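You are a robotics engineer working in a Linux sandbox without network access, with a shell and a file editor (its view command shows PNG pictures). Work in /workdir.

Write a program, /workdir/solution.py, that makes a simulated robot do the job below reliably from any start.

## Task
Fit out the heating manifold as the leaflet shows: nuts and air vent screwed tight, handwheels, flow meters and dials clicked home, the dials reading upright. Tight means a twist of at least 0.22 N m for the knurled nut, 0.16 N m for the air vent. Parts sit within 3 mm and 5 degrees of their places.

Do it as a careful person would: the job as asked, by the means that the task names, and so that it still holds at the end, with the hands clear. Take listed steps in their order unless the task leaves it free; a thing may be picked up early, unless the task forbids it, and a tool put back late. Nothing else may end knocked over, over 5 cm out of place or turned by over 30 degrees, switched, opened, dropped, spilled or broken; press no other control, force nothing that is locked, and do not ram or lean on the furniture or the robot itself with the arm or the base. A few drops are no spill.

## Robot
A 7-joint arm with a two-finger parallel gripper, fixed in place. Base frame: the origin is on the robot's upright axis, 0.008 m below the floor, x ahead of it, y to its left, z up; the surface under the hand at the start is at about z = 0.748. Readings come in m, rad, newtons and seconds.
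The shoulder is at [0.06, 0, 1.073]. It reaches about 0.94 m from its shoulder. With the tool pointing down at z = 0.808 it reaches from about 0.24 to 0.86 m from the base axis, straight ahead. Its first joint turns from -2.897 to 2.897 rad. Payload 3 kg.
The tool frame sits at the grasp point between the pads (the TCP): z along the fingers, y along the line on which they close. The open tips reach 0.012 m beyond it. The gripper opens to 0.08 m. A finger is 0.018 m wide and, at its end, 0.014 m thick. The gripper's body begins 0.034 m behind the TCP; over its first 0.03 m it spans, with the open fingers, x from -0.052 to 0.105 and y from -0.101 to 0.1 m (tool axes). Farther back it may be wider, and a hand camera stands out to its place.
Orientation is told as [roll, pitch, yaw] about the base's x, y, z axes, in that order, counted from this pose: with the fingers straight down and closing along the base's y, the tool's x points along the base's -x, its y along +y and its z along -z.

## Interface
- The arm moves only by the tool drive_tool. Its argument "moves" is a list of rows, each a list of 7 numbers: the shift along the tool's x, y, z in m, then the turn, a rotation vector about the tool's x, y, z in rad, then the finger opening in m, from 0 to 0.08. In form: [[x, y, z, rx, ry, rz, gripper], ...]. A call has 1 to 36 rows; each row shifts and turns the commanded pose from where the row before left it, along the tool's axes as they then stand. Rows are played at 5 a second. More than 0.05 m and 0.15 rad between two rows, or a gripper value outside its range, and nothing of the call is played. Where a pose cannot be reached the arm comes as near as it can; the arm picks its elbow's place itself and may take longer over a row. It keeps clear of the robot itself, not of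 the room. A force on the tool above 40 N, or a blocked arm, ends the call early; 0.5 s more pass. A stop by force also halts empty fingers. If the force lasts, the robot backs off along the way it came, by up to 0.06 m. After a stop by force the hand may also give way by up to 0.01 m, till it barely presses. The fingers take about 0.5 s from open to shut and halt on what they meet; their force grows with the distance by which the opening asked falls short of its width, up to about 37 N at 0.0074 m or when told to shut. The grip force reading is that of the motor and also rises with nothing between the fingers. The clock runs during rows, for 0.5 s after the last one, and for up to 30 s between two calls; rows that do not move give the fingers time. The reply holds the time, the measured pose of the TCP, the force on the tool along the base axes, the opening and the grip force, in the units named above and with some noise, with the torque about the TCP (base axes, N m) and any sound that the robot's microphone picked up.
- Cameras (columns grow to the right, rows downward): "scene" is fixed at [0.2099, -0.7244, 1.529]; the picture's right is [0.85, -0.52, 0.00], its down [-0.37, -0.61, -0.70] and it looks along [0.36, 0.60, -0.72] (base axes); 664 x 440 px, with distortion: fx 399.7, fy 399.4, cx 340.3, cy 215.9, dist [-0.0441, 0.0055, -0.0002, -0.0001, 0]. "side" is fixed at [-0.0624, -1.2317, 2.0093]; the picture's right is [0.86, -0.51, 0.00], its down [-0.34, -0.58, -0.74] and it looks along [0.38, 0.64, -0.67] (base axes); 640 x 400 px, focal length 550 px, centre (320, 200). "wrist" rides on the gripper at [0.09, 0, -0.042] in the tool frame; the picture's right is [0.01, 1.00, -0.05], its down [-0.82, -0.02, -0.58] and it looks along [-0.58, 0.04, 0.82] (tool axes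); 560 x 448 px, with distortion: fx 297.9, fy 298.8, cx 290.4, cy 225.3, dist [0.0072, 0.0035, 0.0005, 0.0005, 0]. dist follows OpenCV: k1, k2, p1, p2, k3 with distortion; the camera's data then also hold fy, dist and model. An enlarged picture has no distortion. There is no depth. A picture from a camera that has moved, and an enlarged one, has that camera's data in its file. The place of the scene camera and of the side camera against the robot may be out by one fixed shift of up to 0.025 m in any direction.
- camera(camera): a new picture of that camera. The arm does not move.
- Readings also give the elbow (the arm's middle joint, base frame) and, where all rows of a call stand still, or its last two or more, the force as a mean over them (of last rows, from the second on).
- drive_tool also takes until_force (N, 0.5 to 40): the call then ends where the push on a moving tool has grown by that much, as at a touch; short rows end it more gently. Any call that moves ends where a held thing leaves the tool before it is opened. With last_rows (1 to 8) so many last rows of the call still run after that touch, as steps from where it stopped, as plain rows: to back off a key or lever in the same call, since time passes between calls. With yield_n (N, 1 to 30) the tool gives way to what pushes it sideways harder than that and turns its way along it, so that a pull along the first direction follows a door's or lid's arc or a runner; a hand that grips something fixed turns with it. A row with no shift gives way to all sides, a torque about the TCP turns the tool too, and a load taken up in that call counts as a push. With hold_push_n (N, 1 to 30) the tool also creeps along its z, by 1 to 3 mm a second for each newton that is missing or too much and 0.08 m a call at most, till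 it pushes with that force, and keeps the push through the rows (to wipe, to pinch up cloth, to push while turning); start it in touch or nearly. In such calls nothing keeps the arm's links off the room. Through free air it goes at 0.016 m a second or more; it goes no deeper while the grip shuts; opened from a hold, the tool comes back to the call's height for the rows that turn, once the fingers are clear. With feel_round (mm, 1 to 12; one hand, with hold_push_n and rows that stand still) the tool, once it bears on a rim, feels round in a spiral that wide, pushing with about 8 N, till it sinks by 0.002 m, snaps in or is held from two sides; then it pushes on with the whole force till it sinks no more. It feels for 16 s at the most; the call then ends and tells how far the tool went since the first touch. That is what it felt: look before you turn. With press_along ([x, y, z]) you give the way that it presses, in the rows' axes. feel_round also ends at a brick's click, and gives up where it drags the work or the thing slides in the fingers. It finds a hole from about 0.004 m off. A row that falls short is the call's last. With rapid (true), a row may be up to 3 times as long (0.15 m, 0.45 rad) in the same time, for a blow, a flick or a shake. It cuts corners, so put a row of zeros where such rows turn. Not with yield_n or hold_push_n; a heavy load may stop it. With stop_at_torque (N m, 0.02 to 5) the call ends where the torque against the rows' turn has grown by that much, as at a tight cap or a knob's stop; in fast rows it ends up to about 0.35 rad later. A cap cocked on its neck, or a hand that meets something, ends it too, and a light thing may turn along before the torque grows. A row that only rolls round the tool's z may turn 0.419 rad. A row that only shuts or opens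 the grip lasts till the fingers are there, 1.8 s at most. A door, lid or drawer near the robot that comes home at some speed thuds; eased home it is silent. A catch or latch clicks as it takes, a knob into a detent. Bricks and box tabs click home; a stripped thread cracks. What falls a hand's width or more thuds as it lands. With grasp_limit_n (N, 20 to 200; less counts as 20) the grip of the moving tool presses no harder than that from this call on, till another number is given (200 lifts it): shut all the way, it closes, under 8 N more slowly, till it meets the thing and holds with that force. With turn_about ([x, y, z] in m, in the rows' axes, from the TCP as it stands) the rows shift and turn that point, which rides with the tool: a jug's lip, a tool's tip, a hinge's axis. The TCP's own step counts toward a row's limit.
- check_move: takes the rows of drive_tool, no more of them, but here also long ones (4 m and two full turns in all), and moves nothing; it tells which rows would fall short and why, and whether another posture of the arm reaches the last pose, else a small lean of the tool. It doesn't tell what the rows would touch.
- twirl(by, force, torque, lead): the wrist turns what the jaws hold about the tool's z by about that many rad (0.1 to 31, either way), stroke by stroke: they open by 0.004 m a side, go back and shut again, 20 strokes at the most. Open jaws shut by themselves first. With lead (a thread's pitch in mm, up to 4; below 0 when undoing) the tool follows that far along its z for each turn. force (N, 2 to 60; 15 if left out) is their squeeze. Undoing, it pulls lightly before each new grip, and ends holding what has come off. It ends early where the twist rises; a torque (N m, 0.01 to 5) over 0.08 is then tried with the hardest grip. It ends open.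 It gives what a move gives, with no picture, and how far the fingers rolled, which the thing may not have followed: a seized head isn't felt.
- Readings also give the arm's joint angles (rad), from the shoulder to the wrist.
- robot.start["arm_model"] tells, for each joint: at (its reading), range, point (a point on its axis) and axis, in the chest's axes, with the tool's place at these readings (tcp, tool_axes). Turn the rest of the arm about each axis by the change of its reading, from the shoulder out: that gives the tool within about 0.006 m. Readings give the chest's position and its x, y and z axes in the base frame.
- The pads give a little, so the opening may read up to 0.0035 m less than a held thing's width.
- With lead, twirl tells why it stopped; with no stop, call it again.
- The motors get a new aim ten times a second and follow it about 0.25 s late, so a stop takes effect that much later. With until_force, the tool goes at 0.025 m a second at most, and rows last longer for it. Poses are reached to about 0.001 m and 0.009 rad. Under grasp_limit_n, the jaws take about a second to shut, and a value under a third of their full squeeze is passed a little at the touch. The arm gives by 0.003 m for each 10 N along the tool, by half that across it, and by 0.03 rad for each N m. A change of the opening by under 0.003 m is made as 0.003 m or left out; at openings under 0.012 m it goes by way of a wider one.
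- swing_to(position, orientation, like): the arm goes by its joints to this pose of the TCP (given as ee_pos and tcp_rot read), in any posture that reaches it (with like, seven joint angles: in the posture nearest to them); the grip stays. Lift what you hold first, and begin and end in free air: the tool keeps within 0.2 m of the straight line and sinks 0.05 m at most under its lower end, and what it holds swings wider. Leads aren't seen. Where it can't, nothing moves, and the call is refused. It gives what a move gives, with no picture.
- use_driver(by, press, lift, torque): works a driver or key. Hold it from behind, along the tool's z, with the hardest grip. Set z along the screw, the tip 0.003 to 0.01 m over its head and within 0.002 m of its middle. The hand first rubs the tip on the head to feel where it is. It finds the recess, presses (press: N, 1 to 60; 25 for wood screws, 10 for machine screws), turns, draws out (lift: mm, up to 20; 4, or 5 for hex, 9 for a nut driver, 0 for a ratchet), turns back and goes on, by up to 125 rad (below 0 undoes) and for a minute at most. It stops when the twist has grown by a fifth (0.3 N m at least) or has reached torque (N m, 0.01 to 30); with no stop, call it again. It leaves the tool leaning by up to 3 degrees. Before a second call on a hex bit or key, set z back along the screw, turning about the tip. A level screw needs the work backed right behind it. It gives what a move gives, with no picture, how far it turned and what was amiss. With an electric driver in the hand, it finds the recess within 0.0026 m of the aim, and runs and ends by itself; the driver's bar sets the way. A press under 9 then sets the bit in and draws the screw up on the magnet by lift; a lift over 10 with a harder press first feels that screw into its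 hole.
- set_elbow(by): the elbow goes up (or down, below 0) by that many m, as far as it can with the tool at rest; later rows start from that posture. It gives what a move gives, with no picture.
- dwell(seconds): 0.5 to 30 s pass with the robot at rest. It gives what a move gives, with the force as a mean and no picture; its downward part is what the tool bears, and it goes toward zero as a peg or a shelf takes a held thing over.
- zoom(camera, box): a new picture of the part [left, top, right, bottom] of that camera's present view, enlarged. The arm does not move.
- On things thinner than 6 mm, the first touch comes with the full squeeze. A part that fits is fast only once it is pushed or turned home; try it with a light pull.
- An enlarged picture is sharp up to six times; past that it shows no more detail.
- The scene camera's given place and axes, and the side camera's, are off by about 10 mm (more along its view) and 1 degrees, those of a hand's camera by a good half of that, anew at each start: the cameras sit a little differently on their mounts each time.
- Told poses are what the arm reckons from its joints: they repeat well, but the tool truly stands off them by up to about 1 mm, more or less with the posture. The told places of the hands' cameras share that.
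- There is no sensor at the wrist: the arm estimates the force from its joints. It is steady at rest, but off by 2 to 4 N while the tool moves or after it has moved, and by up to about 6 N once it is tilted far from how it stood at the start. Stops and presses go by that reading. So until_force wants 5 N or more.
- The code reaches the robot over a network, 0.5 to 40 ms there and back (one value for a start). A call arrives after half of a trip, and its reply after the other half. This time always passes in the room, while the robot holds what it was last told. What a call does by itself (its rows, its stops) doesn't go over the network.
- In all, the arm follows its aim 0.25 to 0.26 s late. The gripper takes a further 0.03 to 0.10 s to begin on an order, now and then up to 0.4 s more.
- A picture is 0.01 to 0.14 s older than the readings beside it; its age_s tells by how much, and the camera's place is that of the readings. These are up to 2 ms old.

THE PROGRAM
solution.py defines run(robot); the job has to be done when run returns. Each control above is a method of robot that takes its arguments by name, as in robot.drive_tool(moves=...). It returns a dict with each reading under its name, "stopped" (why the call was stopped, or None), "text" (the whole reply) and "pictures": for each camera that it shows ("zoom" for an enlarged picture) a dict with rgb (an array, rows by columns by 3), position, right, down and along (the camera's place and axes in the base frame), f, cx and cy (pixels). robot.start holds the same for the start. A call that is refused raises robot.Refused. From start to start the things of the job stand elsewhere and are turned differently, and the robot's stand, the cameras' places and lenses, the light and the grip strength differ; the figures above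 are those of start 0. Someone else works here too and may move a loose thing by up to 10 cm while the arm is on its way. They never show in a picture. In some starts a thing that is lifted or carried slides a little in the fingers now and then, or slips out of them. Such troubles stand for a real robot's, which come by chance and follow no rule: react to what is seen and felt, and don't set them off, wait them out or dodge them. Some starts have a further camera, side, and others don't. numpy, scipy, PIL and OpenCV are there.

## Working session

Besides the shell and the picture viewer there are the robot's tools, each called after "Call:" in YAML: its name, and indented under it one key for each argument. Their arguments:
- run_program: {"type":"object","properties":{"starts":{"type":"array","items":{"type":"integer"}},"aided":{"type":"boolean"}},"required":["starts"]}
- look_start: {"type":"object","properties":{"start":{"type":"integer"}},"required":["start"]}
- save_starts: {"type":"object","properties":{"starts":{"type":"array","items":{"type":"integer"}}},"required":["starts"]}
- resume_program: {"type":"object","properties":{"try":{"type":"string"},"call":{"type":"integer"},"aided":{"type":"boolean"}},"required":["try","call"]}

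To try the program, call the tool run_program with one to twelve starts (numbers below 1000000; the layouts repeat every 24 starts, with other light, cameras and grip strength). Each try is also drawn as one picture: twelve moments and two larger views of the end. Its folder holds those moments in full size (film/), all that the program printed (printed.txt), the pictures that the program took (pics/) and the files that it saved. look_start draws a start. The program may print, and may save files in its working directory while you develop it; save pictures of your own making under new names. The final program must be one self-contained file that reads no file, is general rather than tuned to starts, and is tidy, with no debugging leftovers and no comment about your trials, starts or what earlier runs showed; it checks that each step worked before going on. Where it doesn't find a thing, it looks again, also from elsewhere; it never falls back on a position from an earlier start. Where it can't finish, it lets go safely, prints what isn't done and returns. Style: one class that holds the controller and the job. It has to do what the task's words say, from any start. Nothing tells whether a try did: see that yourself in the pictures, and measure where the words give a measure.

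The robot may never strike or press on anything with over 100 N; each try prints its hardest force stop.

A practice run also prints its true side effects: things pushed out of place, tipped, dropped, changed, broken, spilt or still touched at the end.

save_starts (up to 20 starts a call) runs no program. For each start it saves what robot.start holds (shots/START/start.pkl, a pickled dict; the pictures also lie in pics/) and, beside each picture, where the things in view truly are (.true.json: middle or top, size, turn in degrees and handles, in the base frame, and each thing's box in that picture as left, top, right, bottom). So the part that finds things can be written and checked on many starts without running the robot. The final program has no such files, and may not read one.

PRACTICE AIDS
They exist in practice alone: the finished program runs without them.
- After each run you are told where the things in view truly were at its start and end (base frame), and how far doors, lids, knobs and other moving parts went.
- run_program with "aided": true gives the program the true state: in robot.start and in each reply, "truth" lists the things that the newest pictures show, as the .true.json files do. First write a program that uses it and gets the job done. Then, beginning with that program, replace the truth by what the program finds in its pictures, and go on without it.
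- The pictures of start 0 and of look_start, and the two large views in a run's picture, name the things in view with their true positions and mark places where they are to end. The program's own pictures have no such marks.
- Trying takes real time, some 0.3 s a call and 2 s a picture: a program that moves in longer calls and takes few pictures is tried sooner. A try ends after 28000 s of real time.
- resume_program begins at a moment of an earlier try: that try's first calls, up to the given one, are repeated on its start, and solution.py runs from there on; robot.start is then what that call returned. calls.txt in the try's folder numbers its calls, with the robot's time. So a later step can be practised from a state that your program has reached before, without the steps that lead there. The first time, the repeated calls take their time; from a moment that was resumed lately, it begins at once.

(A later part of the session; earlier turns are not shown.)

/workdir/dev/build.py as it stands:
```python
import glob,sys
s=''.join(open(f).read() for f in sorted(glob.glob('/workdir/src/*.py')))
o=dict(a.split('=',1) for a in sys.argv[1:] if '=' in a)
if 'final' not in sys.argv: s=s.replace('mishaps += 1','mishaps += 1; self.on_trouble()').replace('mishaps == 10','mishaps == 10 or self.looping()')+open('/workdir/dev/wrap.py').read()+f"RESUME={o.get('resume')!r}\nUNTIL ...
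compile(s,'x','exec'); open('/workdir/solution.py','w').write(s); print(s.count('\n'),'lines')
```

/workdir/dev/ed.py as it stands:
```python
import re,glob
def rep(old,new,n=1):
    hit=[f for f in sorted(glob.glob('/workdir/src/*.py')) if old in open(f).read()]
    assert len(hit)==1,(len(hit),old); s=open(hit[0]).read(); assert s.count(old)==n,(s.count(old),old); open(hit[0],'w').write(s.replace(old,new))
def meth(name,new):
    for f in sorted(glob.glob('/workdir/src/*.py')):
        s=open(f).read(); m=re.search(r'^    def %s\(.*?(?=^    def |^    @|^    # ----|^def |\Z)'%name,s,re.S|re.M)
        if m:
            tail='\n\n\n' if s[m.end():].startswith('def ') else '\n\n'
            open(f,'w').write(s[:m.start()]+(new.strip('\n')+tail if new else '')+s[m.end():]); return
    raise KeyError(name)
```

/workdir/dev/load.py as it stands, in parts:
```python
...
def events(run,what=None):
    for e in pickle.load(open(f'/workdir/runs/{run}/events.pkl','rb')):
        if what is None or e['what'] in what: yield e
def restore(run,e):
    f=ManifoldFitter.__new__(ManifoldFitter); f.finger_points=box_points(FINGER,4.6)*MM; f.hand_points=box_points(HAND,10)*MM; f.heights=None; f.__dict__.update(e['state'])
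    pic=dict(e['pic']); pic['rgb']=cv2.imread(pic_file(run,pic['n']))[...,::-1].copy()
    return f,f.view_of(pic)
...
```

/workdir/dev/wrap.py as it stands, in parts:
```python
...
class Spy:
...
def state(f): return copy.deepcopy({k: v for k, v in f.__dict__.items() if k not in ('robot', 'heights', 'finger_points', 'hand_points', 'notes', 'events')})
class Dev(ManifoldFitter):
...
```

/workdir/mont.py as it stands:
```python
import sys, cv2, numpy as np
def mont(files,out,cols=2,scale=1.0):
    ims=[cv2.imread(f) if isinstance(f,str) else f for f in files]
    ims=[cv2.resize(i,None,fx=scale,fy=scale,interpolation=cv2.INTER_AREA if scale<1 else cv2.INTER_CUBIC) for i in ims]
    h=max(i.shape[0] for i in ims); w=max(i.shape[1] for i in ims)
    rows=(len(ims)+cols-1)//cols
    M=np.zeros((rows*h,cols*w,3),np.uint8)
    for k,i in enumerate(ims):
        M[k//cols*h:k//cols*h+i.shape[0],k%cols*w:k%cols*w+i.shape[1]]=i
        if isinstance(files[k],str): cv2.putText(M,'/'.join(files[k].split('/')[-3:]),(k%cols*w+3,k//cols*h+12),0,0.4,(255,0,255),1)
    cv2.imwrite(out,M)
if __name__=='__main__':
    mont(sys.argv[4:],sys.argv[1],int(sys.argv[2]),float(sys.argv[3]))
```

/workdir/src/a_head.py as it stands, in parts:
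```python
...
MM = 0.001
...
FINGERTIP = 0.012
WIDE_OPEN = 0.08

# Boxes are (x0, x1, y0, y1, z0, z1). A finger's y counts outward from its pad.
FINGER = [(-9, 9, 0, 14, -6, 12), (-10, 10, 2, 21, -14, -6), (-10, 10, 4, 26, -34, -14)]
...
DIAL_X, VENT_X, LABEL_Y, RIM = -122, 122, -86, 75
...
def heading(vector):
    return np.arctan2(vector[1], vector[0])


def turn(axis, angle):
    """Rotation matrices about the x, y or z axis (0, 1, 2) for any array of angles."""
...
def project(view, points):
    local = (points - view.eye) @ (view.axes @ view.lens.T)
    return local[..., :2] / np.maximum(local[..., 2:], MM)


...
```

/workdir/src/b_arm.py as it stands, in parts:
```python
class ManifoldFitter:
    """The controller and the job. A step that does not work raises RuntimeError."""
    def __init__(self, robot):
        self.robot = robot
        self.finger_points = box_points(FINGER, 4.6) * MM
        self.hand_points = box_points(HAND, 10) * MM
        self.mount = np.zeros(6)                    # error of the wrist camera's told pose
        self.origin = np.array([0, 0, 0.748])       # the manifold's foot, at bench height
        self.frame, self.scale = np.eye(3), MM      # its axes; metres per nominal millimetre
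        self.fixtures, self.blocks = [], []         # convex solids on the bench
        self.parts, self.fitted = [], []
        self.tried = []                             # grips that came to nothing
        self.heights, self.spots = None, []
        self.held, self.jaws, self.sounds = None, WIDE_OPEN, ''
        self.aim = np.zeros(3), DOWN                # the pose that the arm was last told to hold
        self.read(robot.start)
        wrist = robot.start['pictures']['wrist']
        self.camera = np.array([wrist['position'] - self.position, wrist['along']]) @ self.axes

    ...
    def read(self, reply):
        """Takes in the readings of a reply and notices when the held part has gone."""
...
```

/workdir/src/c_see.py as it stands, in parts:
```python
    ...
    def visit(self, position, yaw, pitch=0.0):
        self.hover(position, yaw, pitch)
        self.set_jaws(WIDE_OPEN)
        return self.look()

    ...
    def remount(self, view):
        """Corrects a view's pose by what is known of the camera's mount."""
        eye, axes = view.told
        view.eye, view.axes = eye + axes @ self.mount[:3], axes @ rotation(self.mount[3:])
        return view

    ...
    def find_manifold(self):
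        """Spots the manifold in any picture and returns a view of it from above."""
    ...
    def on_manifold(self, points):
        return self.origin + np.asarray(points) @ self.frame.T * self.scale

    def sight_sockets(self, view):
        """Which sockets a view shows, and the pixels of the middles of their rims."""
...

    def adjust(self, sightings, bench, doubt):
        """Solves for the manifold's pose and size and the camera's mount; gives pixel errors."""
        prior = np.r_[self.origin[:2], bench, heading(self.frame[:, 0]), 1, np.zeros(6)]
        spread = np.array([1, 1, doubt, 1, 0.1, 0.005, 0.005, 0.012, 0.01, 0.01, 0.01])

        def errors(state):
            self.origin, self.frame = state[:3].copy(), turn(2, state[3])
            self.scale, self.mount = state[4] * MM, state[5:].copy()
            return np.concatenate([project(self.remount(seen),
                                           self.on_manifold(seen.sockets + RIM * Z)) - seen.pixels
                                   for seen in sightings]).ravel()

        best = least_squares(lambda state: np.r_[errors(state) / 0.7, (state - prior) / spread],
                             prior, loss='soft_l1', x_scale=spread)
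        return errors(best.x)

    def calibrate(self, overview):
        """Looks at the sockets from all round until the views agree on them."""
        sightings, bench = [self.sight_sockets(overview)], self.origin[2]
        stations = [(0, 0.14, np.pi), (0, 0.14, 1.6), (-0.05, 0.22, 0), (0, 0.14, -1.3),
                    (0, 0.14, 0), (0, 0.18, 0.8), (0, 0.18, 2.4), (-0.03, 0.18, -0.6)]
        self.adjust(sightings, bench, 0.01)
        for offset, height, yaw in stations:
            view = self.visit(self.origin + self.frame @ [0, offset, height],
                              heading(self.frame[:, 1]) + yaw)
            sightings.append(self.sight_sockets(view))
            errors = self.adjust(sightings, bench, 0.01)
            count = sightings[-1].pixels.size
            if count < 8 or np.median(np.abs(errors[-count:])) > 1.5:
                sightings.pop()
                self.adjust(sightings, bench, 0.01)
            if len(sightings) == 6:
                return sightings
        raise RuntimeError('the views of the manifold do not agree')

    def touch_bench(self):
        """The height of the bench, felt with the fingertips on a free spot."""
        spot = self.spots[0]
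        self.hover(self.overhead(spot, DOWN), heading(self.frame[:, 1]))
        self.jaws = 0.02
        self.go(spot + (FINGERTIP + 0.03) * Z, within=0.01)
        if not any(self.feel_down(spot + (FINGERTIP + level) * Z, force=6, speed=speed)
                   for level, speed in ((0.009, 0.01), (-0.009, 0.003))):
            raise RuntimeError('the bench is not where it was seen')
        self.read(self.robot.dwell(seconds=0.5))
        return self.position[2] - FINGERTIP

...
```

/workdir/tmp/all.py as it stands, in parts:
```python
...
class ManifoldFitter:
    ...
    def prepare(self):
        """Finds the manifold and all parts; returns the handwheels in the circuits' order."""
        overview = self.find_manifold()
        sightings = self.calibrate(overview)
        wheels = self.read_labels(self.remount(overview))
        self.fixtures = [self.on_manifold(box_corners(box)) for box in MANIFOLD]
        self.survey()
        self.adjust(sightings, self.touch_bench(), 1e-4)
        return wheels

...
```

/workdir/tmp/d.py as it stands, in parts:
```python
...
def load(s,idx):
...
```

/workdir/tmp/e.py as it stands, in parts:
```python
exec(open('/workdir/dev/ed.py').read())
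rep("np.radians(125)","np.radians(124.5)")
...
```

```bash
cd /workdir && cat > dev/t_cal.py <<'E'
exec(open('/workdir/dev/load.py').read())
import re
# collects the calibration sightings and the touched bench height of each run
out={}
for run in sys.argv[2:]:
    run=os.path.basename(run); E=list(events(run,['find_manifold','calibrate'])); S=[]
    st=pickle.load(open(f'/workdir/runs/{run}/state0.pkl','rb'))
    for e in E:
        f,v=restore(run,e)
        for k in ('origin','frame','scale','mount'): setattr(f,k,st[k])
        S.append(f.sight_sockets(f.remount(v)))
    e=next(events(run,['survey']))['state']
    out[run]=(S,{k:st[k] for k in ('origin','frame','scale','mount')},{k:e[k] for k in ('origin','frame','scale','mount')})
    print(run,len(S),'vision-touch %.2f'%((e['origin'][2]-st['origin'][2])*1000),'scale %.3f %.3f'%(e['scale']*1000,st['scale']*1000),(e['mount']-st['mount'])*1000,(e['origin']-st['origin'])[:2]*1000)
pickle.dump(out,open(sys.argv[1],'wb'))
E
(python dev/t_cal.py tmp/cal1.pkl runs/024_* runs/017_* > tmp/o1 & python dev/t_cal.py tmp/cal2.pkl runs/022_* runs/018_* > tmp/o2; wait); cat tmp/o1 tmp/o2
```

```text
024_start50 6 vision-touch 0.48 scale 1.051 1.052 [ 0.03  0.31 -0.2   0.49 -0.07  0.04] [-0.01  0.  ]
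024_start51 6 vision-touch -0.10 scale 1.031 1.031 [-0.   -0.06  0.04 -0.11  0.01 -0.02] [0. 0.]
024_start52 6 vision-touch 1.27 scale 0.967 0.971 [ 0.05  0.81 -0.35  1.19  0.1  -0.8 ] [-0.02  0.01]
024_start53 6 vision-touch 0.51 scale 1.034 1.036 [ 0.04  0.35 -0.18  0.57  0.03 -0.39] [-0.01 -0.  ]
024_start54 6 vision-touch 1.95 scale 0.967 0.972 [ 0.07  1.18 -0.7   1.92 -0.27  0.76] [-0.02  0.  ]
024_start55 6 vision-touch 0.22 scale 0.981 0.981 [ 0.01  0.15 -0.08  0.24  0.   -0.04] [-0.  0.]
024_start56 6 vision-touch 0.11 scale 0.933 0.933 [-0.01  0.07 -0.04  0.1   0.03 -0.15] [-0.  0.]
024_start57 6 vision-touch 0.41 scale 0.921 0.922 [ 0.    0.29 -0.12  0.51 -0.06  0.29] [-0.01  0.  ]
024_start58 6 vision-touch -0.09 scale 0.991 0.991 [ 0.   -0.06  0.03 -0.09 -0.02  0.11] [ 0. -0.]
024_start59 6 vision-touch 1.14 scale 0.981 0.983 [-0.04  0.81 -0.47  1.36  0.42 -1.29] [-0.03 -0.01]
024_start72 6 vision-touch 1.65 scale 0.997 1.001 [ 0.02  1.09 -0.45  1.67  0.33 -2.01] [-0.03  0.01]
024_start97 6 vision-touch 1.86 scale 0.933 0.938 [ 0.    1.14 -0.51  1.73  0.1  -1.44] [-0.04  0.01]
017_start0 6 vision-touch -0.35 scale 0.999 0.998 [-0.03 -0.23  0.16 -0.38  0.08 -0.35] [ 0.01 -0.  ]
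017_start11 6 vision-touch 0.00 scale 0.985 0.985 [-0.  0. -0.  0.  0. -0.] [-0. -0.]
017_start2 6 vision-touch 0.57 scale 1.053 1.054 [-0.01  0.34 -0.35  0.65 -0.09  0.64] [-0.01  0.  ]
017_start5 6 vision-touch 0.27 scale 1.030 1.031 [-0.02  0.17 -0.08  0.26  0.03 -0.12] [-0.  0.]
017_start7 6 vision-touch 1.30 scale 0.974 0.977 [ 0.06  0.89 -0.45  1.52 -0.2   0.23] [-0.02  0.  ]
022_start24 6 vision-touch 1.61 scale 0.996 1.001 [ 0.01  0.99 -0.44  1.46 -0.06 -1.34] [-0.03  0.01]
022_start26 6 vision-touch -0.31 scale 1.054 1.054 [ 0.   -0.2   0.14 -0.38 -0.05  0.17] [ 0.01 -0.  ]
022_start27 6 vision-touch 0.76 scale 1.031 1.032 [ 0.02  0.48 -0.34  0.88 -0.02  0.52] [-0.01 -0.02]
022_start28 6 vision-touch 0.92 scale 0.964 0.967 [-0.01  0.58 -0.3   0.84 -0.13  1.22] [-0.01  0.  ]
022_start29 6 vision-touch 1.92 scale 1.031 1.035 [-0.    1.29 -0.67  2.04 -0.29  0.88] [-0.03 -0.01]
022_start30 6 vision-touch 1.39 scale 0.967 0.970 [ 0.    0.87 -0.57  1.5   0.   -0.69] [-0.03 -0.01]
022_start31 6 vision-touch 1.37 scale 0.978 0.982 [ 0.03  0.86 -0.35  1.36  0.03 -0.55] [-0.02 -0.  ]
022_start32 6 vision-touch -0.27 scale 0.931 0.931 [-0.01 -0.17  0.1  -0.29  0.04 -0.33] [ 0. -0.]
022_start33 6 vision-touch 0.48 scale 0.923 0.924 [-0.04  0.32 -0.17  0.56  0.06 -0.06] [-0.01  0.  ]
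022_start34 6 vision-touch -0.53 scale 0.988 0.987 [-0.01 -0.37  0.21 -0.65 -0.09  0.48] [ 0.01 -0.  ]
022_start35 6 vision-touch 0.90 scale 0.982 0.985 [ 0.04  0.59 -0.18  0.85 -0.09  0.09] [-0.02 -0.01]
022_start49 6 vision-touch 1.43 scale 0.936 0.940 [ 0.03  0.92 -0.38  1.49  0.01 -0.31] [-0.01  0.01]
018_start1 6 vision-touch -0.09 scale 0.938 0.937 [-0.01 -0.06  0.03 -0.09  0.01 -0.07] [ 0. -0.]
018_start10 6 vision-touch -0.16 scale 0.992 0.992 [-0.01 -0.1   0.06 -0.17  0.02 -0.11] [0. 0.]
018_start11 6 vision-touch -0.12 scale 0.986 0.986 [ 0.01 -0.08  0.04 -0.15 -0.04  0.11] [0. 0.]
018_start2 6 vision-touch 0.38 scale 1.054 1.054 [-0.01  0.22 -0.23  0.4  -0.04  0.42] [-0.01 -0.  ]
018_start3 6 vision-touch -0.38 scale 1.031 1.030 [ 0.01 -0.24  0.12 -0.38  0.02 -0.19] [0.01 0.01]
018_start6 6 vision-touch 0.81 scale 0.966 0.968 [-0.03  0.52 -0.3   0.92  0.    0.1 ] [-0.01  0.  ]
018_start7 6 vision-touch 0.72 scale 0.977 0.978 [ 0.04  0.49 -0.27  0.83 -0.11  0.14] [-0.01  0.  ]
018_start8 6 vision-touch -1.48 scale 0.936 0.932 [-0.07 -0.96  0.38 -1.55  0.26 -0.87] [ 0.02 -0.02]Traceback (most recent call last):
  File "/workdir/dev/t_cal.py", line 7, in <module>
    st=pickle.load(open(f'/workdir/runs/{run}/state0.pkl','rb'))
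                   ~~~~^^^^^^^^^^^^^^^^^^^^^^^^^^^^^^^^^^^^^^^^
FileNotFoundError: [Errno 2] No such file or directory: '/workdir/runs/017_start8/state0.pkl'
```

```bash
cd /workdir && python - <<'E'
exec(open('/workdir/dev/load.py').read())
import collections
D=collections.defaultdict(list); T={}
for d in sorted(glob.glob('/workdir/runs/0[12]*')):
    run=os.path.basename(d)
    if run[:3] not in ('016','017','018','022','024') or not os.path.exists(d+'/state0.pkl'): continue
    st=pickle.load(open(d+'/state0.pkl','rb')); e=next(events(run,['survey'])); k=int(run.split('start')[1])%24
    if e['truth']: T[k]=np.median([t['foot_top_z'][0] for t in e['truth']])*1000
    D[k].append((e['state']['origin'][2]*1000,st['origin'][2]*1000))
A=[];W=[]
for k in sorted(D):
    a=np.array(D[k])-T[k]; print(k,T[k],a[:,0],a[:,1]); A.append(a); W.append((a-a.mean(0))*np.sqrt(len(a)/(len(a)-1)))
A=np.concatenate(A); print(A.mean(0),A.std(0),np.concatenate(W).std(0))
E
```

```text
0 748.0 [-0.51 -0.35  2.03  1.97] [-0.01 -0.    0.42  0.31]
1 742.0 [0.41 2.34 2.58] [0.5  0.91 0.72]
2 736.0 [1.57 1.38 0.78 1.39] [1.01 1.   1.09 0.91]
3 745.0 [-0.02 -0.18  0.86 -0.3 ] [ 0.1   0.2   0.11 -0.2 ]
4 734.0 [2.03 1.78] [1.11 0.51]
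5 746.0 [0.85 0.67 2.53 1.62] [0.31 0.4  0.62 1.11]
6 750.0 [-0.04  0.62  1.9   2.37] [-0.1  -0.19  0.51  0.42]
7 735.0 [2.2  2.12 1.63 2.28 1.13] [0.62 0.82 0.91 0.91 0.9 ]
8 745.0 [-0.7   0.13  0.41] [0.79 0.4  0.3 ]
9 749.0 [ 0.62 -0.51  0.11] [-0.09 -0.99 -0.3 ]
10 736.0 [ 0.43 -0.73  0.21] [ 0.6 -0.2  0.3]
11 737.0 [0.7  0.57 1.51 1.25] [0.7  0.7  0.61 0.11]
[0.97 0.44] [0.97 0.46] [0.79 0.29]
```

```bash
cd /workdir && cat > exp/x11.py <<'E'
def run(robot):
    f = Dev(Spy(robot)); overview = f.find_manifold(); S = f.calibrate(overview); names = ['o', 'a', 'b', 'c', 'd', 'e']
    for x, y, height, yaw, pitch in [(0, -0.1, 0.29, np.pi, 1.15), (0, -0.08, 0.26, np.pi, 0.6), (0.11, -0.05, 0.33, 3.9, 1.15), (-0.11, -0.05, 0.33, 2.4, 1.15),
                                     (0.13, 0, 0.34, 4.7, 1.15), (-0.13, 0, 0.34, 1.57, 1.15), (0, -0.14, 0.28, np.pi, 1.4), (0, -0.05, 0.13, 0, -0.3)]:
        view = f.visit(f.origin + f.frame @ [x, y, height], heading(f.frame[:, 1]) + yaw, pitch)
        S.append(f.sight_sockets(view)); print(len(S[-1].sockets), end=' ')
    pickle.dump((S, state(f)), open('cal.pkl', 'wb'))
E
sed -i 's/, (0, -0.05, 0.13, 0, -0.3)\]/]/' exp/x11.py; python dev/build.py extra=exp/x11.py
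```

```text
1494 lines
```

Call:
run_program:
  starts: [72,97,54,8,34,29,51,59]
  aided: true

```text
start 72: the program ran to its end; ended at 68 s after 42 calls; force stops 0; side effects: none; picture: runs/026_start72/film.png
truly, at the start (base frame, m): valve insert middle [0.727, 0.046, 0.77], turned -150.0 degrees; valve insert middle [0.79, 0.072, 0.77], turned 141.0 degrees; valve insert middle [0.605, 0.261, 0.77], turned 123.0 degrees; knurled nut middle [0.798, 0.294, 0.755], turned 23.0 degrees; knurled nut middle [0.504, 0.197, 0.755], turned 8.0 degrees; knurled nut middle [0.847, 0.111, 0.755], turned 170.0 degrees; blue handwheel middle [0.561, -0.478, 0.759], turned -93.0 degrees; green handwheel middle [0.578, -0.319, 0.759], turned -96.0 degrees; yellow handwheel middle [0.548, -0.397, 0.759], turned -95.0 degrees; flow meter middle [0.472, -0.283, 0.759], turned 150.0 degrees; flow meter middle [0.744, -0.178, 0.759], turned 139.0 degrees; flow meter middle [0.475, -0.503, 0.759], turned 11.0 degrees; pressure gauge middle [0.55, 0.108, 0.767], turned 68.0 degrees; dial thermometer middle [0.355, -0.475, 0.767], turned -15.0 degrees; air vent middle [0.487, -0.377, 0.764], turned -106.0 degrees
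truly, at the end (base frame, m): valve insert middle [0.727, 0.046, 0.77], turned -150.0 degrees; valve insert middle [0.79, 0.072, 0.77], turned 141.0 degrees; valve insert middle [0.605, 0.261, 0.77], turned 123.0 degrees; knurled nut middle [0.798, 0.294, 0.755], turned 23.0 degrees; knurled nut middle [0.504, 0.197, 0.755], turned 8.0 degrees; knurled nut middle [0.847, 0.111, 0.755], turned 170.0 degrees; blue handwheel middle [0.561, -0.478, 0.759], turned -93.0 degrees; green handwheel middle [0.578, -0.319, 0.759], turned -96.0 degrees; yellow handwheel middle [0.548, -0.397, 0.759], turned -95.0 degrees; flow meter middle [0.472, -0.283, 0.759], turned 150.0 degrees; flow meter middle [0.744, -0.178, 0.759], turned 139.0 degrees; flow meter middle [0.475, -0.503, 0.759], turned 11.0 degrees; pressure gauge middle [0.55, 0.108, 0.767], turned 68.0 degrees; dial thermometer middle [0.355, -0.475, 0.767], turned -15.0 degrees; air vent middle [0.487, -0.377, 0.764], turned -106.0 degrees; valve block middle [0.687, 0.196, 0.757], turned -110.0 degrees
8 8 8 8 8 8 7

start 97: the program ran to its end; ended at 64 s after 42 calls; force stops 0; side effects: none; picture: runs/026_start97/film.png
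truly, at the start (base frame, m): valve insert middle [0.787, 0.322, 0.764], turned -65.0 degrees; valve insert middle [0.599, 0.379, 0.764], turned 126.0 degrees; valve insert middle [0.752, 0.378, 0.764], turned -39.0 degrees; knurled nut middle [0.773, 0.259, 0.75], turned 62.0 degrees; knurled nut middle [0.575, 0.551, 0.75], turned -128.0 degrees; knurled nut middle [0.488, 0.337, 0.75], turned -116.0 degrees; blue handwheel middle [0.492, -0.118, 0.753], turned -90.0 degrees; green handwheel middle [0.62, -0.113, 0.753], turned -105.0 degrees; yellow handwheel middle [0.587, -0.182, 0.753], turned -74.0 degrees; flow meter middle [0.883, -0.254, 0.753], turned 47.0 degrees; flow meter middle [0.809, 0.018, 0.753], turned -82.0 degrees; flow meter middle [0.886, -0.204, 0.753], turned -104.0 degrees; pressure gauge middle [0.773, 0.139, 0.761], turned 21.0 degrees; dial thermometer middle [0.54, -0.266, 0.761], turned 102.0 degrees; air vent middle [0.461, -0.246, 0.758], turned -92.0 degrees
truly, at the end (base frame, m): valve insert middle [0.787, 0.322, 0.764], turned -65.0 degrees; valve insert middle [0.599, 0.379, 0.764], turned 126.0 degrees; valve insert middle [0.752, 0.378, 0.764], turned -39.0 degrees; knurled nut middle [0.773, 0.259, 0.75], turned 62.0 degrees; knurled nut middle [0.575, 0.551, 0.75], turned -128.0 degrees; knurled nut middle [0.488, 0.337, 0.75], turned -116.0 degrees; blue handwheel middle [0.492, -0.118, 0.753], turned -90.0 degrees; green handwheel middle [0.62, -0.113, 0.753], turned -105.0 degrees; yellow handwheel middle [0.587, -0.182, 0.753], turned -74.0 degrees; flow meter middle [0.883, -0.254, 0.753], turned 47.0 degrees; flow meter middle [0.809, 0.018, 0.753], turned -82.0 degrees; flow meter middle [0.886, -0.204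, 0.753], turned -104.0 degrees; pressure gauge middle [0.773, 0.139, 0.761], turned 21.0 degrees; dial thermometer middle [0.54, -0.266, 0.761], turned 102.0 degrees; air vent middle [0.461, -0.246, 0.758], turned -92.0 degrees
6 8 8 8 8 8 3

start 54: the program ran to its end; ended at 66 s after 43 calls; force stops 0; side effects: none; picture: runs/026_start54/film.png
truly, at the start (base frame, m): valve insert middle [0.813, 0.238, 0.772], turned 93.0 degrees; valve insert middle [0.669, 0.349, 0.772], turned -107.0 degrees; valve insert middle [0.609, 0.413, 0.772], turned -165.0 degrees; knurled nut middle [0.816, 0.343, 0.757], turned 2.0 degrees; knurled nut middle [0.519, 0.168, 0.757], turned -41.0 degrees; knurled nut middle [0.693, -0.162, 0.757], turned -43.0 degrees; blue handwheel middle [0.531, 0.307, 0.76], turned -69.0 degrees; green handwheel middle [0.7, -0.112, 0.76], turned -81.0 degrees; yellow handwheel middle [0.713, -0.281, 0.76], turned -53.0 degrees; flow meter middle [0.611, -0.333, 0.761], turned 29.0 degrees; flow meter middle [0.682, -0.344, 0.761], turned -74.0 degrees; flow meter middle [0.622, -0.184, 0.761], turned -50.0 degrees; pressure gauge middle [0.827, 0.439, 0.769], turned 130.0 degrees; dial thermometer middle [0.645, -0.411, 0.769], turned -146.0 degrees; air vent middle [0.864, -0.321, 0.765], turned -73.0 degrees
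truly, at the end (base frame, m): valve insert middle [0.813, 0.238, 0.772], turned 93.0 degrees; valve insert middle [0.669, 0.349, 0.772], turned -107.0 degrees; valve insert middle [0.609, 0.413, 0.772], turned -165.0 degrees; knurled nut middle [0.816, 0.343, 0.757], turned 2.0 degrees; knurled nut middle [0.519, 0.168, 0.757], turned -41.0 degrees; knurled nut middle [0.693, -0.162, 0.757], turned -43.0 degrees; blue handwheel middle [0.531, 0.307, 0.76], turned -69.0 degrees; green handwheel middle [0.7, -0.112, 0.76], turned -81.0 degrees; yellow handwheel middle [0.713, -0.281, 0.76], turned -53.0 degrees; flow meter middle [0.611, -0.333, 0.761], turned 29.0 degrees; flow meter middle [0.682, -0.344, 0.761], turned -74.0 degrees; flow meter middle [0.622, -0.184, 0.761], turned -50.0 degrees; pressure gauge middle [0.827, 0.439, 0.769], turned 130.0 degrees; dial thermometer middle [0.645, -0.411, 0.769], turned -146.0 degrees; air vent middle [0.864, -0.321, 0.765], turned -73.0 degrees; leaflet middle [0.944, 0.084, 0.881], turned -86.0 degrees
6 8 8 8 8 8 3

start 8: the program ran to its end; ended at 66 s after 43 calls; force stops 0; side effects: none; picture: runs/026_start8/film.png
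truly, at the start (base frame, m): valve insert middle [0.619, -0.129, 0.767], turned 115.0 degrees; valve insert middle [0.683, 0.054, 0.767], turned -70.0 degrees; valve insert middle [0.84, -0.271, 0.767], turned -72.0 degrees; knurled nut middle [0.884, -0.037, 0.752], turned -41.0 degrees; knurled nut middle [0.767, -0.338, 0.752], turned -29.0 degrees; knurled nut middle [0.671, -0.116, 0.752], turned -153.0 degrees; blue handwheel middle [0.168, -0.558, 0.756], turned -136.0 degrees; green handwheel middle [0.277, -0.573, 0.756], turned -109.0 degrees; yellow handwheel middle [0.323, -0.563, 0.756], turned -132.0 degrees; flow meter middle [0.15, -0.709, 0.756], turned 1.0 degrees; flow meter middle [0.242, -0.523, 0.756], turned 90.0 degrees; flow meter middle [0.223, -0.743, 0.756], turned 15.0 degrees; pressure gauge middle [0.545, -0.49, 0.764], turned 94.0 degrees; dial thermometer middle [0.124, -0.589, 0.764], turned 77.0 degrees; air vent middle [0.06, -0.658, 0.76], turned 136.0 degrees
truly, at the end (base frame, m): valve insert middle [0.619, -0.129, 0.767], turned 115.0 degrees; valve insert middle [0.683, 0.054, 0.767], turned -70.0 degrees; valve insert middle [0.84, -0.271, 0.767], turned -72.0 degrees; knurled nut middle [0.884, -0.037, 0.752], turned -41.0 degrees; knurled nut middle [0.767, -0.338, 0.752], turned -29.0 degrees; knurled nut middle [0.671, -0.116, 0.752], turned -153.0 degrees; blue handwheel middle [0.168, -0.558, 0.756], turned -136.0 degrees; green handwheel middle [0.277, -0.573, 0.756], turned -109.0 degrees; yellow handwheel middle [0.323, -0.563, 0.756], turned -132.0 degrees; flow meter middle [0.15, -0.709, 0.756], turned 1.0 degrees; flow meter middle [0.242, -0.523, 0.756], turned 90.0 degrees; flow meter middle [0.223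, -0.743, 0.756], turned 15.0 degrees; pressure gauge middle [0.545, -0.49, 0.764], turned 94.0 degrees; dial thermometer middle [0.124, -0.589, 0.764], turned 77.0 degrees; air vent middle [0.06, -0.658, 0.76], turned 136.0 degrees
6 8 8 8 8 8 3

start 34: the program ran to its end; ended at 69 s after 44 calls; force stops 0; side effects: none; picture: runs/026_start34/film.png
truly, at the start (base frame, m): valve insert middle [0.493, 0.03, 0.759], turned 2.0 degrees; valve insert middle [0.519, 0.288, 0.759], turned -112.0 degrees; valve insert middle [0.551, 0.376, 0.759], turned 145.0 degrees; knurled nut middle [0.824, 0.324, 0.743], turned -134.0 degrees; knurled nut middle [0.433, 0.118, 0.743], turned -80.0 degrees; knurled nut middle [0.802, 0.134, 0.743], turned -167.0 degrees; blue handwheel middle [0.59, -0.476, 0.747], turned -98.0 degrees; green handwheel middle [0.577, -0.371, 0.747], turned -103.0 degrees; yellow handwheel middle [0.599, -0.287, 0.747], turned -128.0 degrees; flow meter middle [0.504, -0.244, 0.747], turned 128.0 degrees; flow meter middle [0.683, -0.563, 0.747], turned 151.0 degrees; flow meter middle [0.764, -0.227, 0.747], turned 43.0 degrees; pressure gauge middle [0.868, 0.218, 0.756], turned 171.0 degrees; dial thermometer middle [0.784, -0.075, 0.756], turned 169.0 degrees; air vent middle [0.516, -0.337, 0.752], turned -104.0 degrees
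truly, at the end (base frame, m): valve insert middle [0.493, 0.03, 0.759], turned 2.0 degrees; valve insert middle [0.519, 0.288, 0.759], turned -112.0 degrees; valve insert middle [0.551, 0.376, 0.759], turned 145.0 degrees; knurled nut middle [0.824, 0.324, 0.743], turned -134.0 degrees; knurled nut middle [0.433, 0.118, 0.743], turned -80.0 degrees; knurled nut middle [0.802, 0.134, 0.743], turned -167.0 degrees; blue handwheel middle [0.59, -0.476, 0.747], turned -98.0 degrees; green handwheel middle [0.577, -0.371, 0.747], turned -103.0 degrees; yellow handwheel middle [0.599, -0.287, 0.747], turned -128.0 degrees; flow meter middle [0.504, -0.244, 0.747], turned 128.0 degrees; flow meter middle [0.683, -0.563, 0.747], turned 151.0 degrees; flow meter middle [0.764, -0.227, 0.747], turned 43.0 degrees; pressure gauge middle [0.868, 0.218, 0.756], turned 171.0 degrees; dial thermometer middle [0.784, -0.075, 0.756], turned 169.0 degrees; air vent middle [0.516, -0.337, 0.752], turned -104.0 degrees
8 8 8 8 8 8 4

start 29: the program ran to its end; ended at 66 s after 43 calls; force stops 0; side effects: none; picture: runs/026_start29/film.png
truly, at the start (base frame, m): valve insert middle [0.612, 0.554, 0.77], turned -56.0 degrees; valve insert middle [0.803, 0.136, 0.77], turned 119.0 degrees; valve insert middle [0.525, 0.519, 0.77], turned -139.0 degrees; knurled nut middle [0.574, 0.45, 0.754], turned 59.0 degrees; knurled nut middle [0.761, 0.292, 0.754], turned -74.0 degrees; knurled nut middle [0.439, 0.309, 0.754], turned 49.0 degrees; blue handwheel middle [0.622, -0.148, 0.757], turned -100.0 degrees; green handwheel middle [0.531, -0.141, 0.757], turned -63.0 degrees; yellow handwheel middle [0.554, -0.211, 0.757], turned -102.0 degrees;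 flow meter middle [0.702, -0.232, 0.758], turned 42.0 degrees; flow meter middle [0.61, -0.342, 0.758], turned 87.0 degrees; flow meter middle [0.87, -0.096, 0.758], turned -107.0 degrees; pressure gauge middle [0.502, 0.234, 0.766], turned -91.0 degrees; dial thermometer middle [0.467, -0.065, 0.766], turned -123.0 degrees; air vent middle [0.87, -0.303, 0.763], turned -14.0 degrees; valve block middle [0.653, 0.412, 0.755], turned -119.0 degrees
truly, at the end (base frame, m): valve insert middle [0.612, 0.554, 0.77], turned -56.0 degrees; valve insert middle [0.803, 0.136, 0.77], turned 119.0 degrees; valve insert middle [0.525, 0.519, 0.77], turned -139.0 degrees; knurled nut middle [0.574, 0.45, 0.754], turned 59.0 degrees; knurled nut middle [0.761, 0.292, 0.754], turned -74.0 degrees; knurled nut middle [0.439, 0.309, 0.754], turned 49.0 degrees; blue handwheel middle [0.622, -0.148, 0.757], turned -100.0 degrees; green handwheel middle [0.531, -0.141, 0.757], turned -63.0 degrees; yellow handwheel middle [0.554, -0.211, 0.757], turned -102.0 degrees; flow meter middle [0.702, -0.232, 0.758], turned 42.0 degrees; flow meter middle [0.61, -0.342, 0.758], turned 87.0 degrees; flow meter middle [0.87, -0.096, 0.758], turned -107.0 degrees; pressure gauge middle [0.502, 0.234, 0.766], turned -91.0 degrees; dial thermometer middle [0.467, -0.065, 0.766], turned -123.0 degrees; air vent middle [0.87, -0.303, 0.763], turned -14.0 degrees
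8 8 8 8 8 8 2

start 51: the program ran to its end; ended at 62 s after 43 calls; force stops 0; side effects: none; picture: runs/026_start51/film.png
truly, at the start (base frame, m): valve insert middle [0.337, 0.813, 0.768], turned -133.0 degrees; valve insert middle [0.277, 0.443, 0.768], turned 141.0 degrees; valve insert middle [0.512, 0.653, 0.768], turned -135.0 degrees; knurled nut middle [0.599, 0.567, 0.752], turned 74.0 degrees; knurled nut middle [0.721, 0.199, 0.752], turned -39.0 degrees; knurled nut middle [0.192, 0.574, 0.752], turned 4.0 degrees; blue handwheel middle [0.177, 0.702, 0.756], turned -50.0 degrees; green handwheel middle [0.722, 0.115, 0.756], turned -14.0 degrees; yellow handwheel middle [0.687, 0.259, 0.756], turned -45.0 degrees; flow meter middle [0.72, 0.457, 0.756], turned 34.0 degrees; flow meter middle [0.901, 0.086, 0.756], turned -7.0 degrees; flow meter middle [0.773, -0.025, 0.756], turned -42.0 degrees; pressure gauge middle [0.468, 0.763, 0.765], turned -168.0 degrees; dial thermometer middle [0.455, 0.344, 0.765], turned -11.0 degrees; air vent middle [0.644, 0.187, 0.761], turned 31.0 degrees
truly, at the end (base frame, m): valve insert middle [0.337, 0.813, 0.768], turned -133.0 degrees; valve insert middle [0.277, 0.443, 0.768], turned 141.0 degrees; valve insert middle [0.512, 0.653, 0.768], turned -135.0 degrees; knurled nut middle [0.599, 0.567, 0.752], turned 74.0 degrees; knurled nut middle [0.721, 0.199, 0.752], turned -39.0 degrees; knurled nut middle [0.192, 0.574, 0.752], turned 4.0 degrees; blue handwheel middle [0.177, 0.702, 0.756], turned -50.0 degrees; green handwheel middle [0.722, 0.115, 0.756], turned -14.0 degrees; yellow handwheel middle [0.687, 0.259, 0.756], turned -45.0 degrees; flow meter middle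 [0.72, 0.457, 0.756], turned 34.0 degrees; flow meter middle [0.901, 0.086, 0.756], turned -7.0 degrees; flow meter middle [0.773, -0.025, 0.756], turned -42.0 degrees; pressure gauge middle [0.468, 0.763, 0.765], turned -168.0 degrees; dial thermometer middle [0.455, 0.344, 0.765], turned -11.0 degrees; air vent middle [0.644, 0.187, 0.761], turned 31.0 degrees
5 8 8 7 8 6 3

start 59: the program ran to its end; ended at 74 s after 44 calls; force stops 0; side effects: none; picture: runs/026_start59/film.png
truly, at the start (base frame, m): valve insert middle [0.335, 0.834, 0.76], turned -82.0 degrees; valve insert middle [0.364, 0.772, 0.76], turned 140.0 degrees; valve insert middle [0.42, 0.324, 0.76], turned 55.0 degrees; knurled nut middle [0.603, 0.531, 0.745], turned 107.0 degrees; knurled nut middle [0.259, 0.53, 0.745], turned 162.0 degrees; knurled nut middle [0.343, 0.601, 0.745], turned -22.0 degrees; blue handwheel middle [0.771, 0.158, 0.748], turned -68.0 degrees; green handwheel middle [0.648, 0.284, 0.748], turned -77.0 degrees; yellow handwheel middle [0.698, 0.22, 0.748], turned -45.0 degrees; flow meter middle [0.549, 0.15, 0.749], turned -86.0 degrees; flow meter middle [0.62, 0.191, 0.749], turned -137.0 degrees; flow meter middle [0.757, 0.258, 0.748], turned 147.0 degrees; pressure gauge middle [0.138, 0.562, 0.757], turned 87.0 degrees; dial thermometer middle [0.644, 0.096, 0.757], turned 42.0 degrees; air vent middle [0.881, 0.109, 0.753], turned 49.0 degrees
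truly, at the end (base frame, m): valve insert middle [0.335, 0.834, 0.76], turned -82.0 degrees; valve insert middle [0.364, 0.772, 0.76], turned 140.0 degrees; valve insert middle [0.42, 0.324, 0.76], turned 55.0 degrees; knurled nut middle [0.603, 0.531, 0.745], turned 107.0 degrees; knurled nut middle [0.259, 0.53, 0.745], turned 162.0 degrees; knurled nut middle [0.343, 0.601, 0.745], turned -22.0 degrees; blue handwheel middle [0.771, 0.158, 0.748], turned -68.0 degrees; green handwheel middle [0.648, 0.284, 0.748], turned -77.0 degrees; yellow handwheel middle [0.698, 0.22, 0.748], turned -45.0 degrees; flow meter middle [0.549, 0.15, 0.749], turned -86.0 degrees; flow meter middle [0.62, 0.191, 0.749], turned -137.0 degrees; flow meter middle [0.757, 0.258, 0.748], turned 147.0 degrees; pressure gauge middle [0.138, 0.562, 0.757], turned 87.0 degrees; dial thermometer middle [0.644, 0.096, 0.757], turned 42.0 degrees; air vent middle [0.881, 0.109, 0.753], turned 49.0 degrees
7 8 8 8 8 8 5
```

```bash
cd /workdir && cat > dev/t_cal2.py <<'E'
exec(open('/workdir/dev/load.py').read())
REF={0:748.2,1:742.7,2:737,3:745.05,4:734.8,5:746.6,6:750.15,7:735.85,8:745.5,9:748.55,10:736.25,11:737.55}
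D=[(int(d.split('start')[1]),*pickle.load(open(d+'/cal.pkl','rb'))) for d in sorted(glob.glob('/workdir/runs/026_*'))]
def adj(f,S,focal,dist=0):
    prior=np.r_[f.origin,heading(f.frame[:,0]),1,np.zeros(9)]; spread=np.array([1,1,.01,1,.1,.005,.005,.012,.01,.01,.01,focal,dist+1e-6,dist+1e-6])
    def err(s):
        f.origin,f.frame=s[:3].copy(),turn(2,s[3]); f.scale,f.mount=s[4]*MM,s[5:11].copy()
        return np.concatenate([(project(f.remount(v),f.on_manifold(v.sockets+RIM*Z))-v.lens[:2,2])*(1+s[11])+v.lens[:2,2]+s[12:14]-v.pixels for v in S]).ravel()
    b=least_squares(lambda s:np.r_[err(s)/.7,(s-prior)/spread],prior,loss='soft_l1',x_scale=spread); return b.x,np.std(err(b.x))
print([d[0] for d in D])
for sel in ('012345','0123456','01234567','01234589','012345ab','0123456789ab','012345789','0123789ab','012356789'):
  for focal in (1e-6,.005):
    R=[]
    for n,S,st in D:
        f=ManifoldFitter.__new__(ManifoldFitter); f.__dict__.update(st); x,e=adj(f,[S[int(c,16)] for c in sel],focal)
        R.append([x[2]*1000-REF[n%24],e,x[11]*1000,np.linalg.norm(x[:2]-st['origin'][:2])*1000])
    R=np.array(R); print(sel.ljust(13),focal,R[:,0].round(1),'mean %.2f sd %.2f px %.2f dxy %.2f'%(R[:,0].mean(),R[:,0].std(),R[:,1].mean(),R[:,3].max()),R[:,2].round(0) if focal>.001 else '')
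E
python dev/t_cal2.py
```

```text
[29, 34, 51, 54, 59, 72, 8, 97]
012345        1e-06 [ 1.9 -1.5  0.3  1.4  0.4  1.8 -1.5  1.5] mean 0.54 sd 1.29 px 0.26 dxy 0.00 
012345        0.005 [ 1.9 -1.4  0.4  1.6  0.4  1.9 -1.2  1.7] mean 0.67 sd 1.28 px 0.25 dxy 0.01 [-0.  2.  3.  3.  1.  2.  2.  2.]
0123456       1e-06 [ 0.5 -1.2  0.   0.5  0.3  0.9 -1.3  0.3] mean 0.01 sd 0.74 px 0.27 dxy 0.03 
0123456       0.005 [ 0.7 -1.1 -0.2  0.7  0.4  1.3 -1.5  0.3] mean 0.07 sd 0.89 px 0.26 dxy 0.03 [ 2.  0. -2.  2.  1.  3. -3. -0.]
01234567      1e-06 [ 0.2 -1.2  0.1  0.3 -0.1  1.  -1.   0.2] mean -0.08 sd 0.66 px 0.26 dxy 0.04 
01234567      0.005 [ 0.2 -1.2  0.   0.3 -0.1  1.  -1.1  0.1] mean -0.10 sd 0.67 px 0.26 dxy 0.04 [-1. -0. -2. -1. -1.  0. -3. -1.]
01234589      1e-06 [-0.4 -0.9 -0.4  0.6  0.2  0.4 -0.3  0.1] mean -0.08 sd 0.46 px 0.29 dxy 0.06 
01234589      0.005 [-0.6 -0.7 -0.2  0.7  0.2  0.2 -0.2 -0.2] mean -0.07 sd 0.43 px 0.28 dxy 0.06 [-3.  2.  2.  1.  1. -2.  2. -3.]
012345ab      1e-06 [-0.1 -0.6 -0.   0.6  0.2  0.1  0.2 -0.1] mean 0.04 sd 0.32 px 0.28 dxy 0.07 
012345ab      0.005 [ 0.  -0.5  0.1  0.9  0.2  0.3  0.3 -0.2] mean 0.14 sd 0.36 px 0.28 dxy 0.07 [ 1.  1.  1.  3. -0.  3.  1. -1.]
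0123456789ab  1e-06 [-0.3 -0.9 -0.3  0.3 -0.   0.3 -0.1 -0.1] mean -0.15 sd 0.36 px 0.29 dxy 0.14 
0123456789ab  0.005 [-0.3 -1.  -0.4  0.2 -0.1  0.3 -0.2 -0.2] mean -0.21 sd 0.37 px 0.29 dxy 0.14 [-1. -1. -1. -1. -1. -0. -2. -1.]
012345789     1e-06 [-0.4 -0.9 -0.3  0.5  0.   0.5 -0.5  0. ] mean -0.13 sd 0.46 px 0.28 dxy 0.07 
012345789     0.005 [-0.4 -0.9 -0.3  0.4 -0.   0.5 -0.5 -0.1] mean -0.16 sd 0.43 px 0.28 dxy 0.07 [-2.  0.  2. -1. -1. -1. -1. -3.]
0123789ab     1e-06 [-0.8 -0.5 -0.4  0.4  0.1 -0.2  0.2 -0.3] mean -0.18 sd 0.39 px 0.26 dxy 0.33 
0123789ab     0.005 [-0.9 -0.5 -0.3  0.3  0.1 -0.2  0.1 -0.4] mean -0.22 sd 0.36 px 0.26 dxy 0.34 [-1. -0.  3. -2. -0. -0. -2. -2.]
012356789     1e-06 [-0.2 -1.  -0.5  0.4  0.   0.6 -0.4 -0. ] mean -0.14 sd 0.47 px 0.28 dxy 0.16 
012356789     0.005 [-0.2 -1.  -0.5  0.3  0.   0.6 -0.4 -0.1] mean -0.18 sd 0.46 px 0.28 dxy 0.16 [-1.  0. -2. -2. -1. -0. -2. -2.]
```

```bash
cd /workdir && python - <<'E'
exec(open('dev/ed.py').read())
meth('touch_bench','')
meth('calibrate','''
    def calibrate(self, overview):
        """Looks at the sockets from all round, the hand upright and then pitched for height."""
        upright = [(0, 0, 0.14, np.pi), (0, 0, 0.14, 1.6), (0, -0.05, 0.22, 0), (0, 0, 0.14, -1.3),
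                   (0, 0, 0.14, 0), (0, 0, 0.18, 0.8), (0, 0, 0.18, 2.4), (0, -0.03, 0.18, -0.6)]
        pitched = [(0.13, 0, 0.34, -1.57), (-0.13, 0, 0.34, 1.57), (-0.11, -0.05, 0.33, 2.4),
                   (0.11, -0.05, 0.33, -2.4)]
        sightings = [self.sight_sockets(overview)]
        self.adjust(sightings)
        for stations, pitch, needed in ((upright, 0, 6), (pitched, 1.15, 8)):
            for *place, yaw in stations:
                view = self.visit(self.origin + self.frame @ place,
                                  heading(self.frame[:, 1]) + yaw, pitch)
                sightings.append(self.sight_sockets(view))
                errors, count = self.adjust(sightings), sightings[-1].pixels.size
                if count < 8 or np.median(np.abs(errors[-count:])) > 1.5:
                    sightings.pop()
                    self.adjust(sightings)
                if len(sightings) == needed:
                    break
            else:
                raise RuntimeError('the views of the manifold do not agree')
''')
rep("def adjust(self, sightings, bench, doubt):","def adjust(self, sightings):")
rep("np.r_[self.origin[:2], bench, heading","np.r_[self.origin[:2], ROUGH_BENCH, heading")
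rep("[1, 1, doubt, 1, 0.1,","[1, 1, 0.01, 1, 0.1,")
rep("self.origin = np.array([0, 0, 0.748])       #","self.origin = ROUGH_BENCH * Z               #")
rep("""WIDE_OPEN = 0.08
""","""WIDE_OPEN = 0.08
ROUGH_BENCH = 0.748     # the bench's height to a centimetre; the camera finds it exactly
""")
rep("sightings = self.calibrate(overview)","self.calibrate(overview)")
rep("""        self.adjust(sightings, self.touch_bench(), 1e-4)
""","")
E
cat dev/t_feas.py; grep -n "0.001 \* Z" src/*.py
```

```text
exec(open('/workdir/dev/load.py').read())
import collections
STEPS=[('valve insert',x,REAR) for x in CIRCUITS]+[('knurled nut',x,REAR) for x in CIRCUITS]+[('air vent',VENT_X,REAR)]+[(k,x,REAR) for k,x in zip(WHEEL_COLOURS,CIRCUITS)]+[('flow meter',x,FRONT) for x in CIRCUITS]+[(k,DIAL_X,y) for k,y in zip(DIALS,(REAR,FRONT))]
def world(s):
    f=ManifoldFitter(Record(start=reading([.5,0,1],DOWN,.08))); f.__dict__.update(pickle.load(open(f'tmp/world{s}.pkl','rb')))
    f.parts=[p for k in KINDS for p in sorted((p for p in f.parts if p.kind==k),key=lambda p:-p.edges)[:KINDS[k].count]]
    return f
def scatter(f,p,rs,hard=True):
    f.map_obstacles(p)
    while 1:
        w=[rs.uniform(-500,500),rs.uniform(80 if hard else -220,250),0]; pose=np.r_[f.on_manifold(w)[:2],rs.uniform(0,6.3)]
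        (ft,),(ax,)=f.resting(p.kind,p.tilt,pose[None]); p.pose,p.foot,p.axis=pose,ft,ax
        if np.hypot(*pose[:2])<.94 and not f.heights[2][f.cells(f.body(p))].any(): return np.int32(w[:2])
def best(f,p):
    f.map_obstacles(p); b=0
    for g in sorted(f.grips(p),key=lambda g:g.cost):
        r=min(f.room(g.position+f.fingers(g.opening)@g.axes.T)+2,5)
        if r>max(b,2): r=min(r,f.room(g.position-.003*Z+f.hand_points@g.axes.T))
        else: continue
        if r>b and f.reach(g.position,g.axes): b=r
        if b>=4: break
    return b
if __name__=='__main__':
  for seed in range(int(sys.argv[1]),int(sys.argv[2])):
    rs=np.random.default_rng(seed); f=world(seed%12); i=rs.integers(15); kind=STEPS[i][0]; i=[s[0] for s in STEPS].index(kind)
    p=[p for p in f.parts if p.kind==kind][0]; w=scatter(f,p,rs); allp=list(f.parts)
    f.fitted=[Record(kind=k,foot=f.on_manifold([x,y,KINDS[k].home]),axis=Z) for k,x,y in STEPS[:i]]; f.parts=[q for q in allp if f.wanted(q.kind)]
    a=best(f,p)
    if a<4:
        f.parts=[p]; b=best(f,p); f.fitted=[]; c=best(f,p)
        print(seed,kind[:5],w,'r%.2f'%np.hypot(*p.pose[:2]),'turn',a,'alone',b,'early+alone',c,flush=True)
src/d_plan.py:142:                room = self.hand_room(position + 0.001 * Z, axes, grip.width + 0.012)
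```

```bash
cd /workdir && cat dev/t_plan.py; cat dev/t_rest.py
```

```text
__name__='x'
exec(open('/workdir/dev/t_feas.py').read())
for s in map(int,sys.argv[1:]):
    f=world(s); out=[];t0=time.time()
    for kind,x,y in STEPS:
        goal=Record(kind=kind,foot=f.on_manifold([x,y,KINDS[kind].home]),axis=Z,tilt=0,short=0)
        for k in range(4):
            pl=f.choose(goal)
            if not pl: out.append(f'{kind} NONE'); break
            p=pl.part; w=np.int32((p.foot-f.origin)@f.frame/MM)[:2]; f.parts=[q for q in f.parts if q is not p]
            if pl.grip.room<4 or p.kind!=kind: out.append(f"{kind[:3]}:{p.kind[:3]}{'' if pl.place.target is goal else '>'+str(pl.place.target.tilt)} r{pl.grip.room} p{np.degrees(np.arccos(-pl.grip.axes[2,2])):.0f}{w}")
            if p.kind==kind: break
            sh=(f.spots[0]-p.foot)*[1,1,0]; p.foot=p.foot+sh; p.pose=p.pose+sh; f.parts.append(p)
        f.fitted.append(goal)
    print(s,'%.1fs'%(time.time()-t0),' | '.join(out),flush=True)
exec(open('/workdir/dev/load.py').read())
f=ManifoldFitter(Record(start=reading([.5,0,1],DOWN,.08))); f.__dict__.update(pickle.load(open(f'tmp/world{sys.argv[1]}.pkl','rb'))); f.parts=[]; rs=np.random.default_rng(1)
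for kind in ['valve insert','knurled nut','air vent','blue handwheel','flow meter','thermometer']:
    if kind=='flow meter': f.fitted=[Record(kind=k,foot=f.on_manifold([x,REAR,96]),axis=Z) for k,x in zip(WHEEL_COLOURS,CIRCUITS)]
    seat=f.on_manifold([{'air vent':VENT_X,'thermometer':DIAL_X}.get(kind,0),FRONT if kind[0] in 'ft' else REAR,KINDS[kind].home])
    for tilt in KINDS[kind].rests:
        out=[]; t0=time.time()
        for k in range(4 if tilt%180 else 1):
            pose=np.r_[f.on_manifold([rs.uniform(-300,300),-190,0])[:2],k*1.57]; (ft,),(ax,)=f.resting(kind,tilt,pose[None]); p=Record(kind=kind,tilt=tilt,pose=pose,foot=ft,axis=ax); f.parts=[p]
            pl=f.plan(p,seat)
            out.append(f"{'seat' if pl.place.target.foot is not None else (pl.place.target.tilt,pl.place.target.short)} c{pl.cost%10:.1f} p{np.degrees(np.arccos(-pl.grip.axes[2,2])):.0f}" if pl else 'NONE')
        print(kind[:5],tilt,'%.0fs'%((time.time()-t0)/len(out)),' | '.join(out),flush=True)
```

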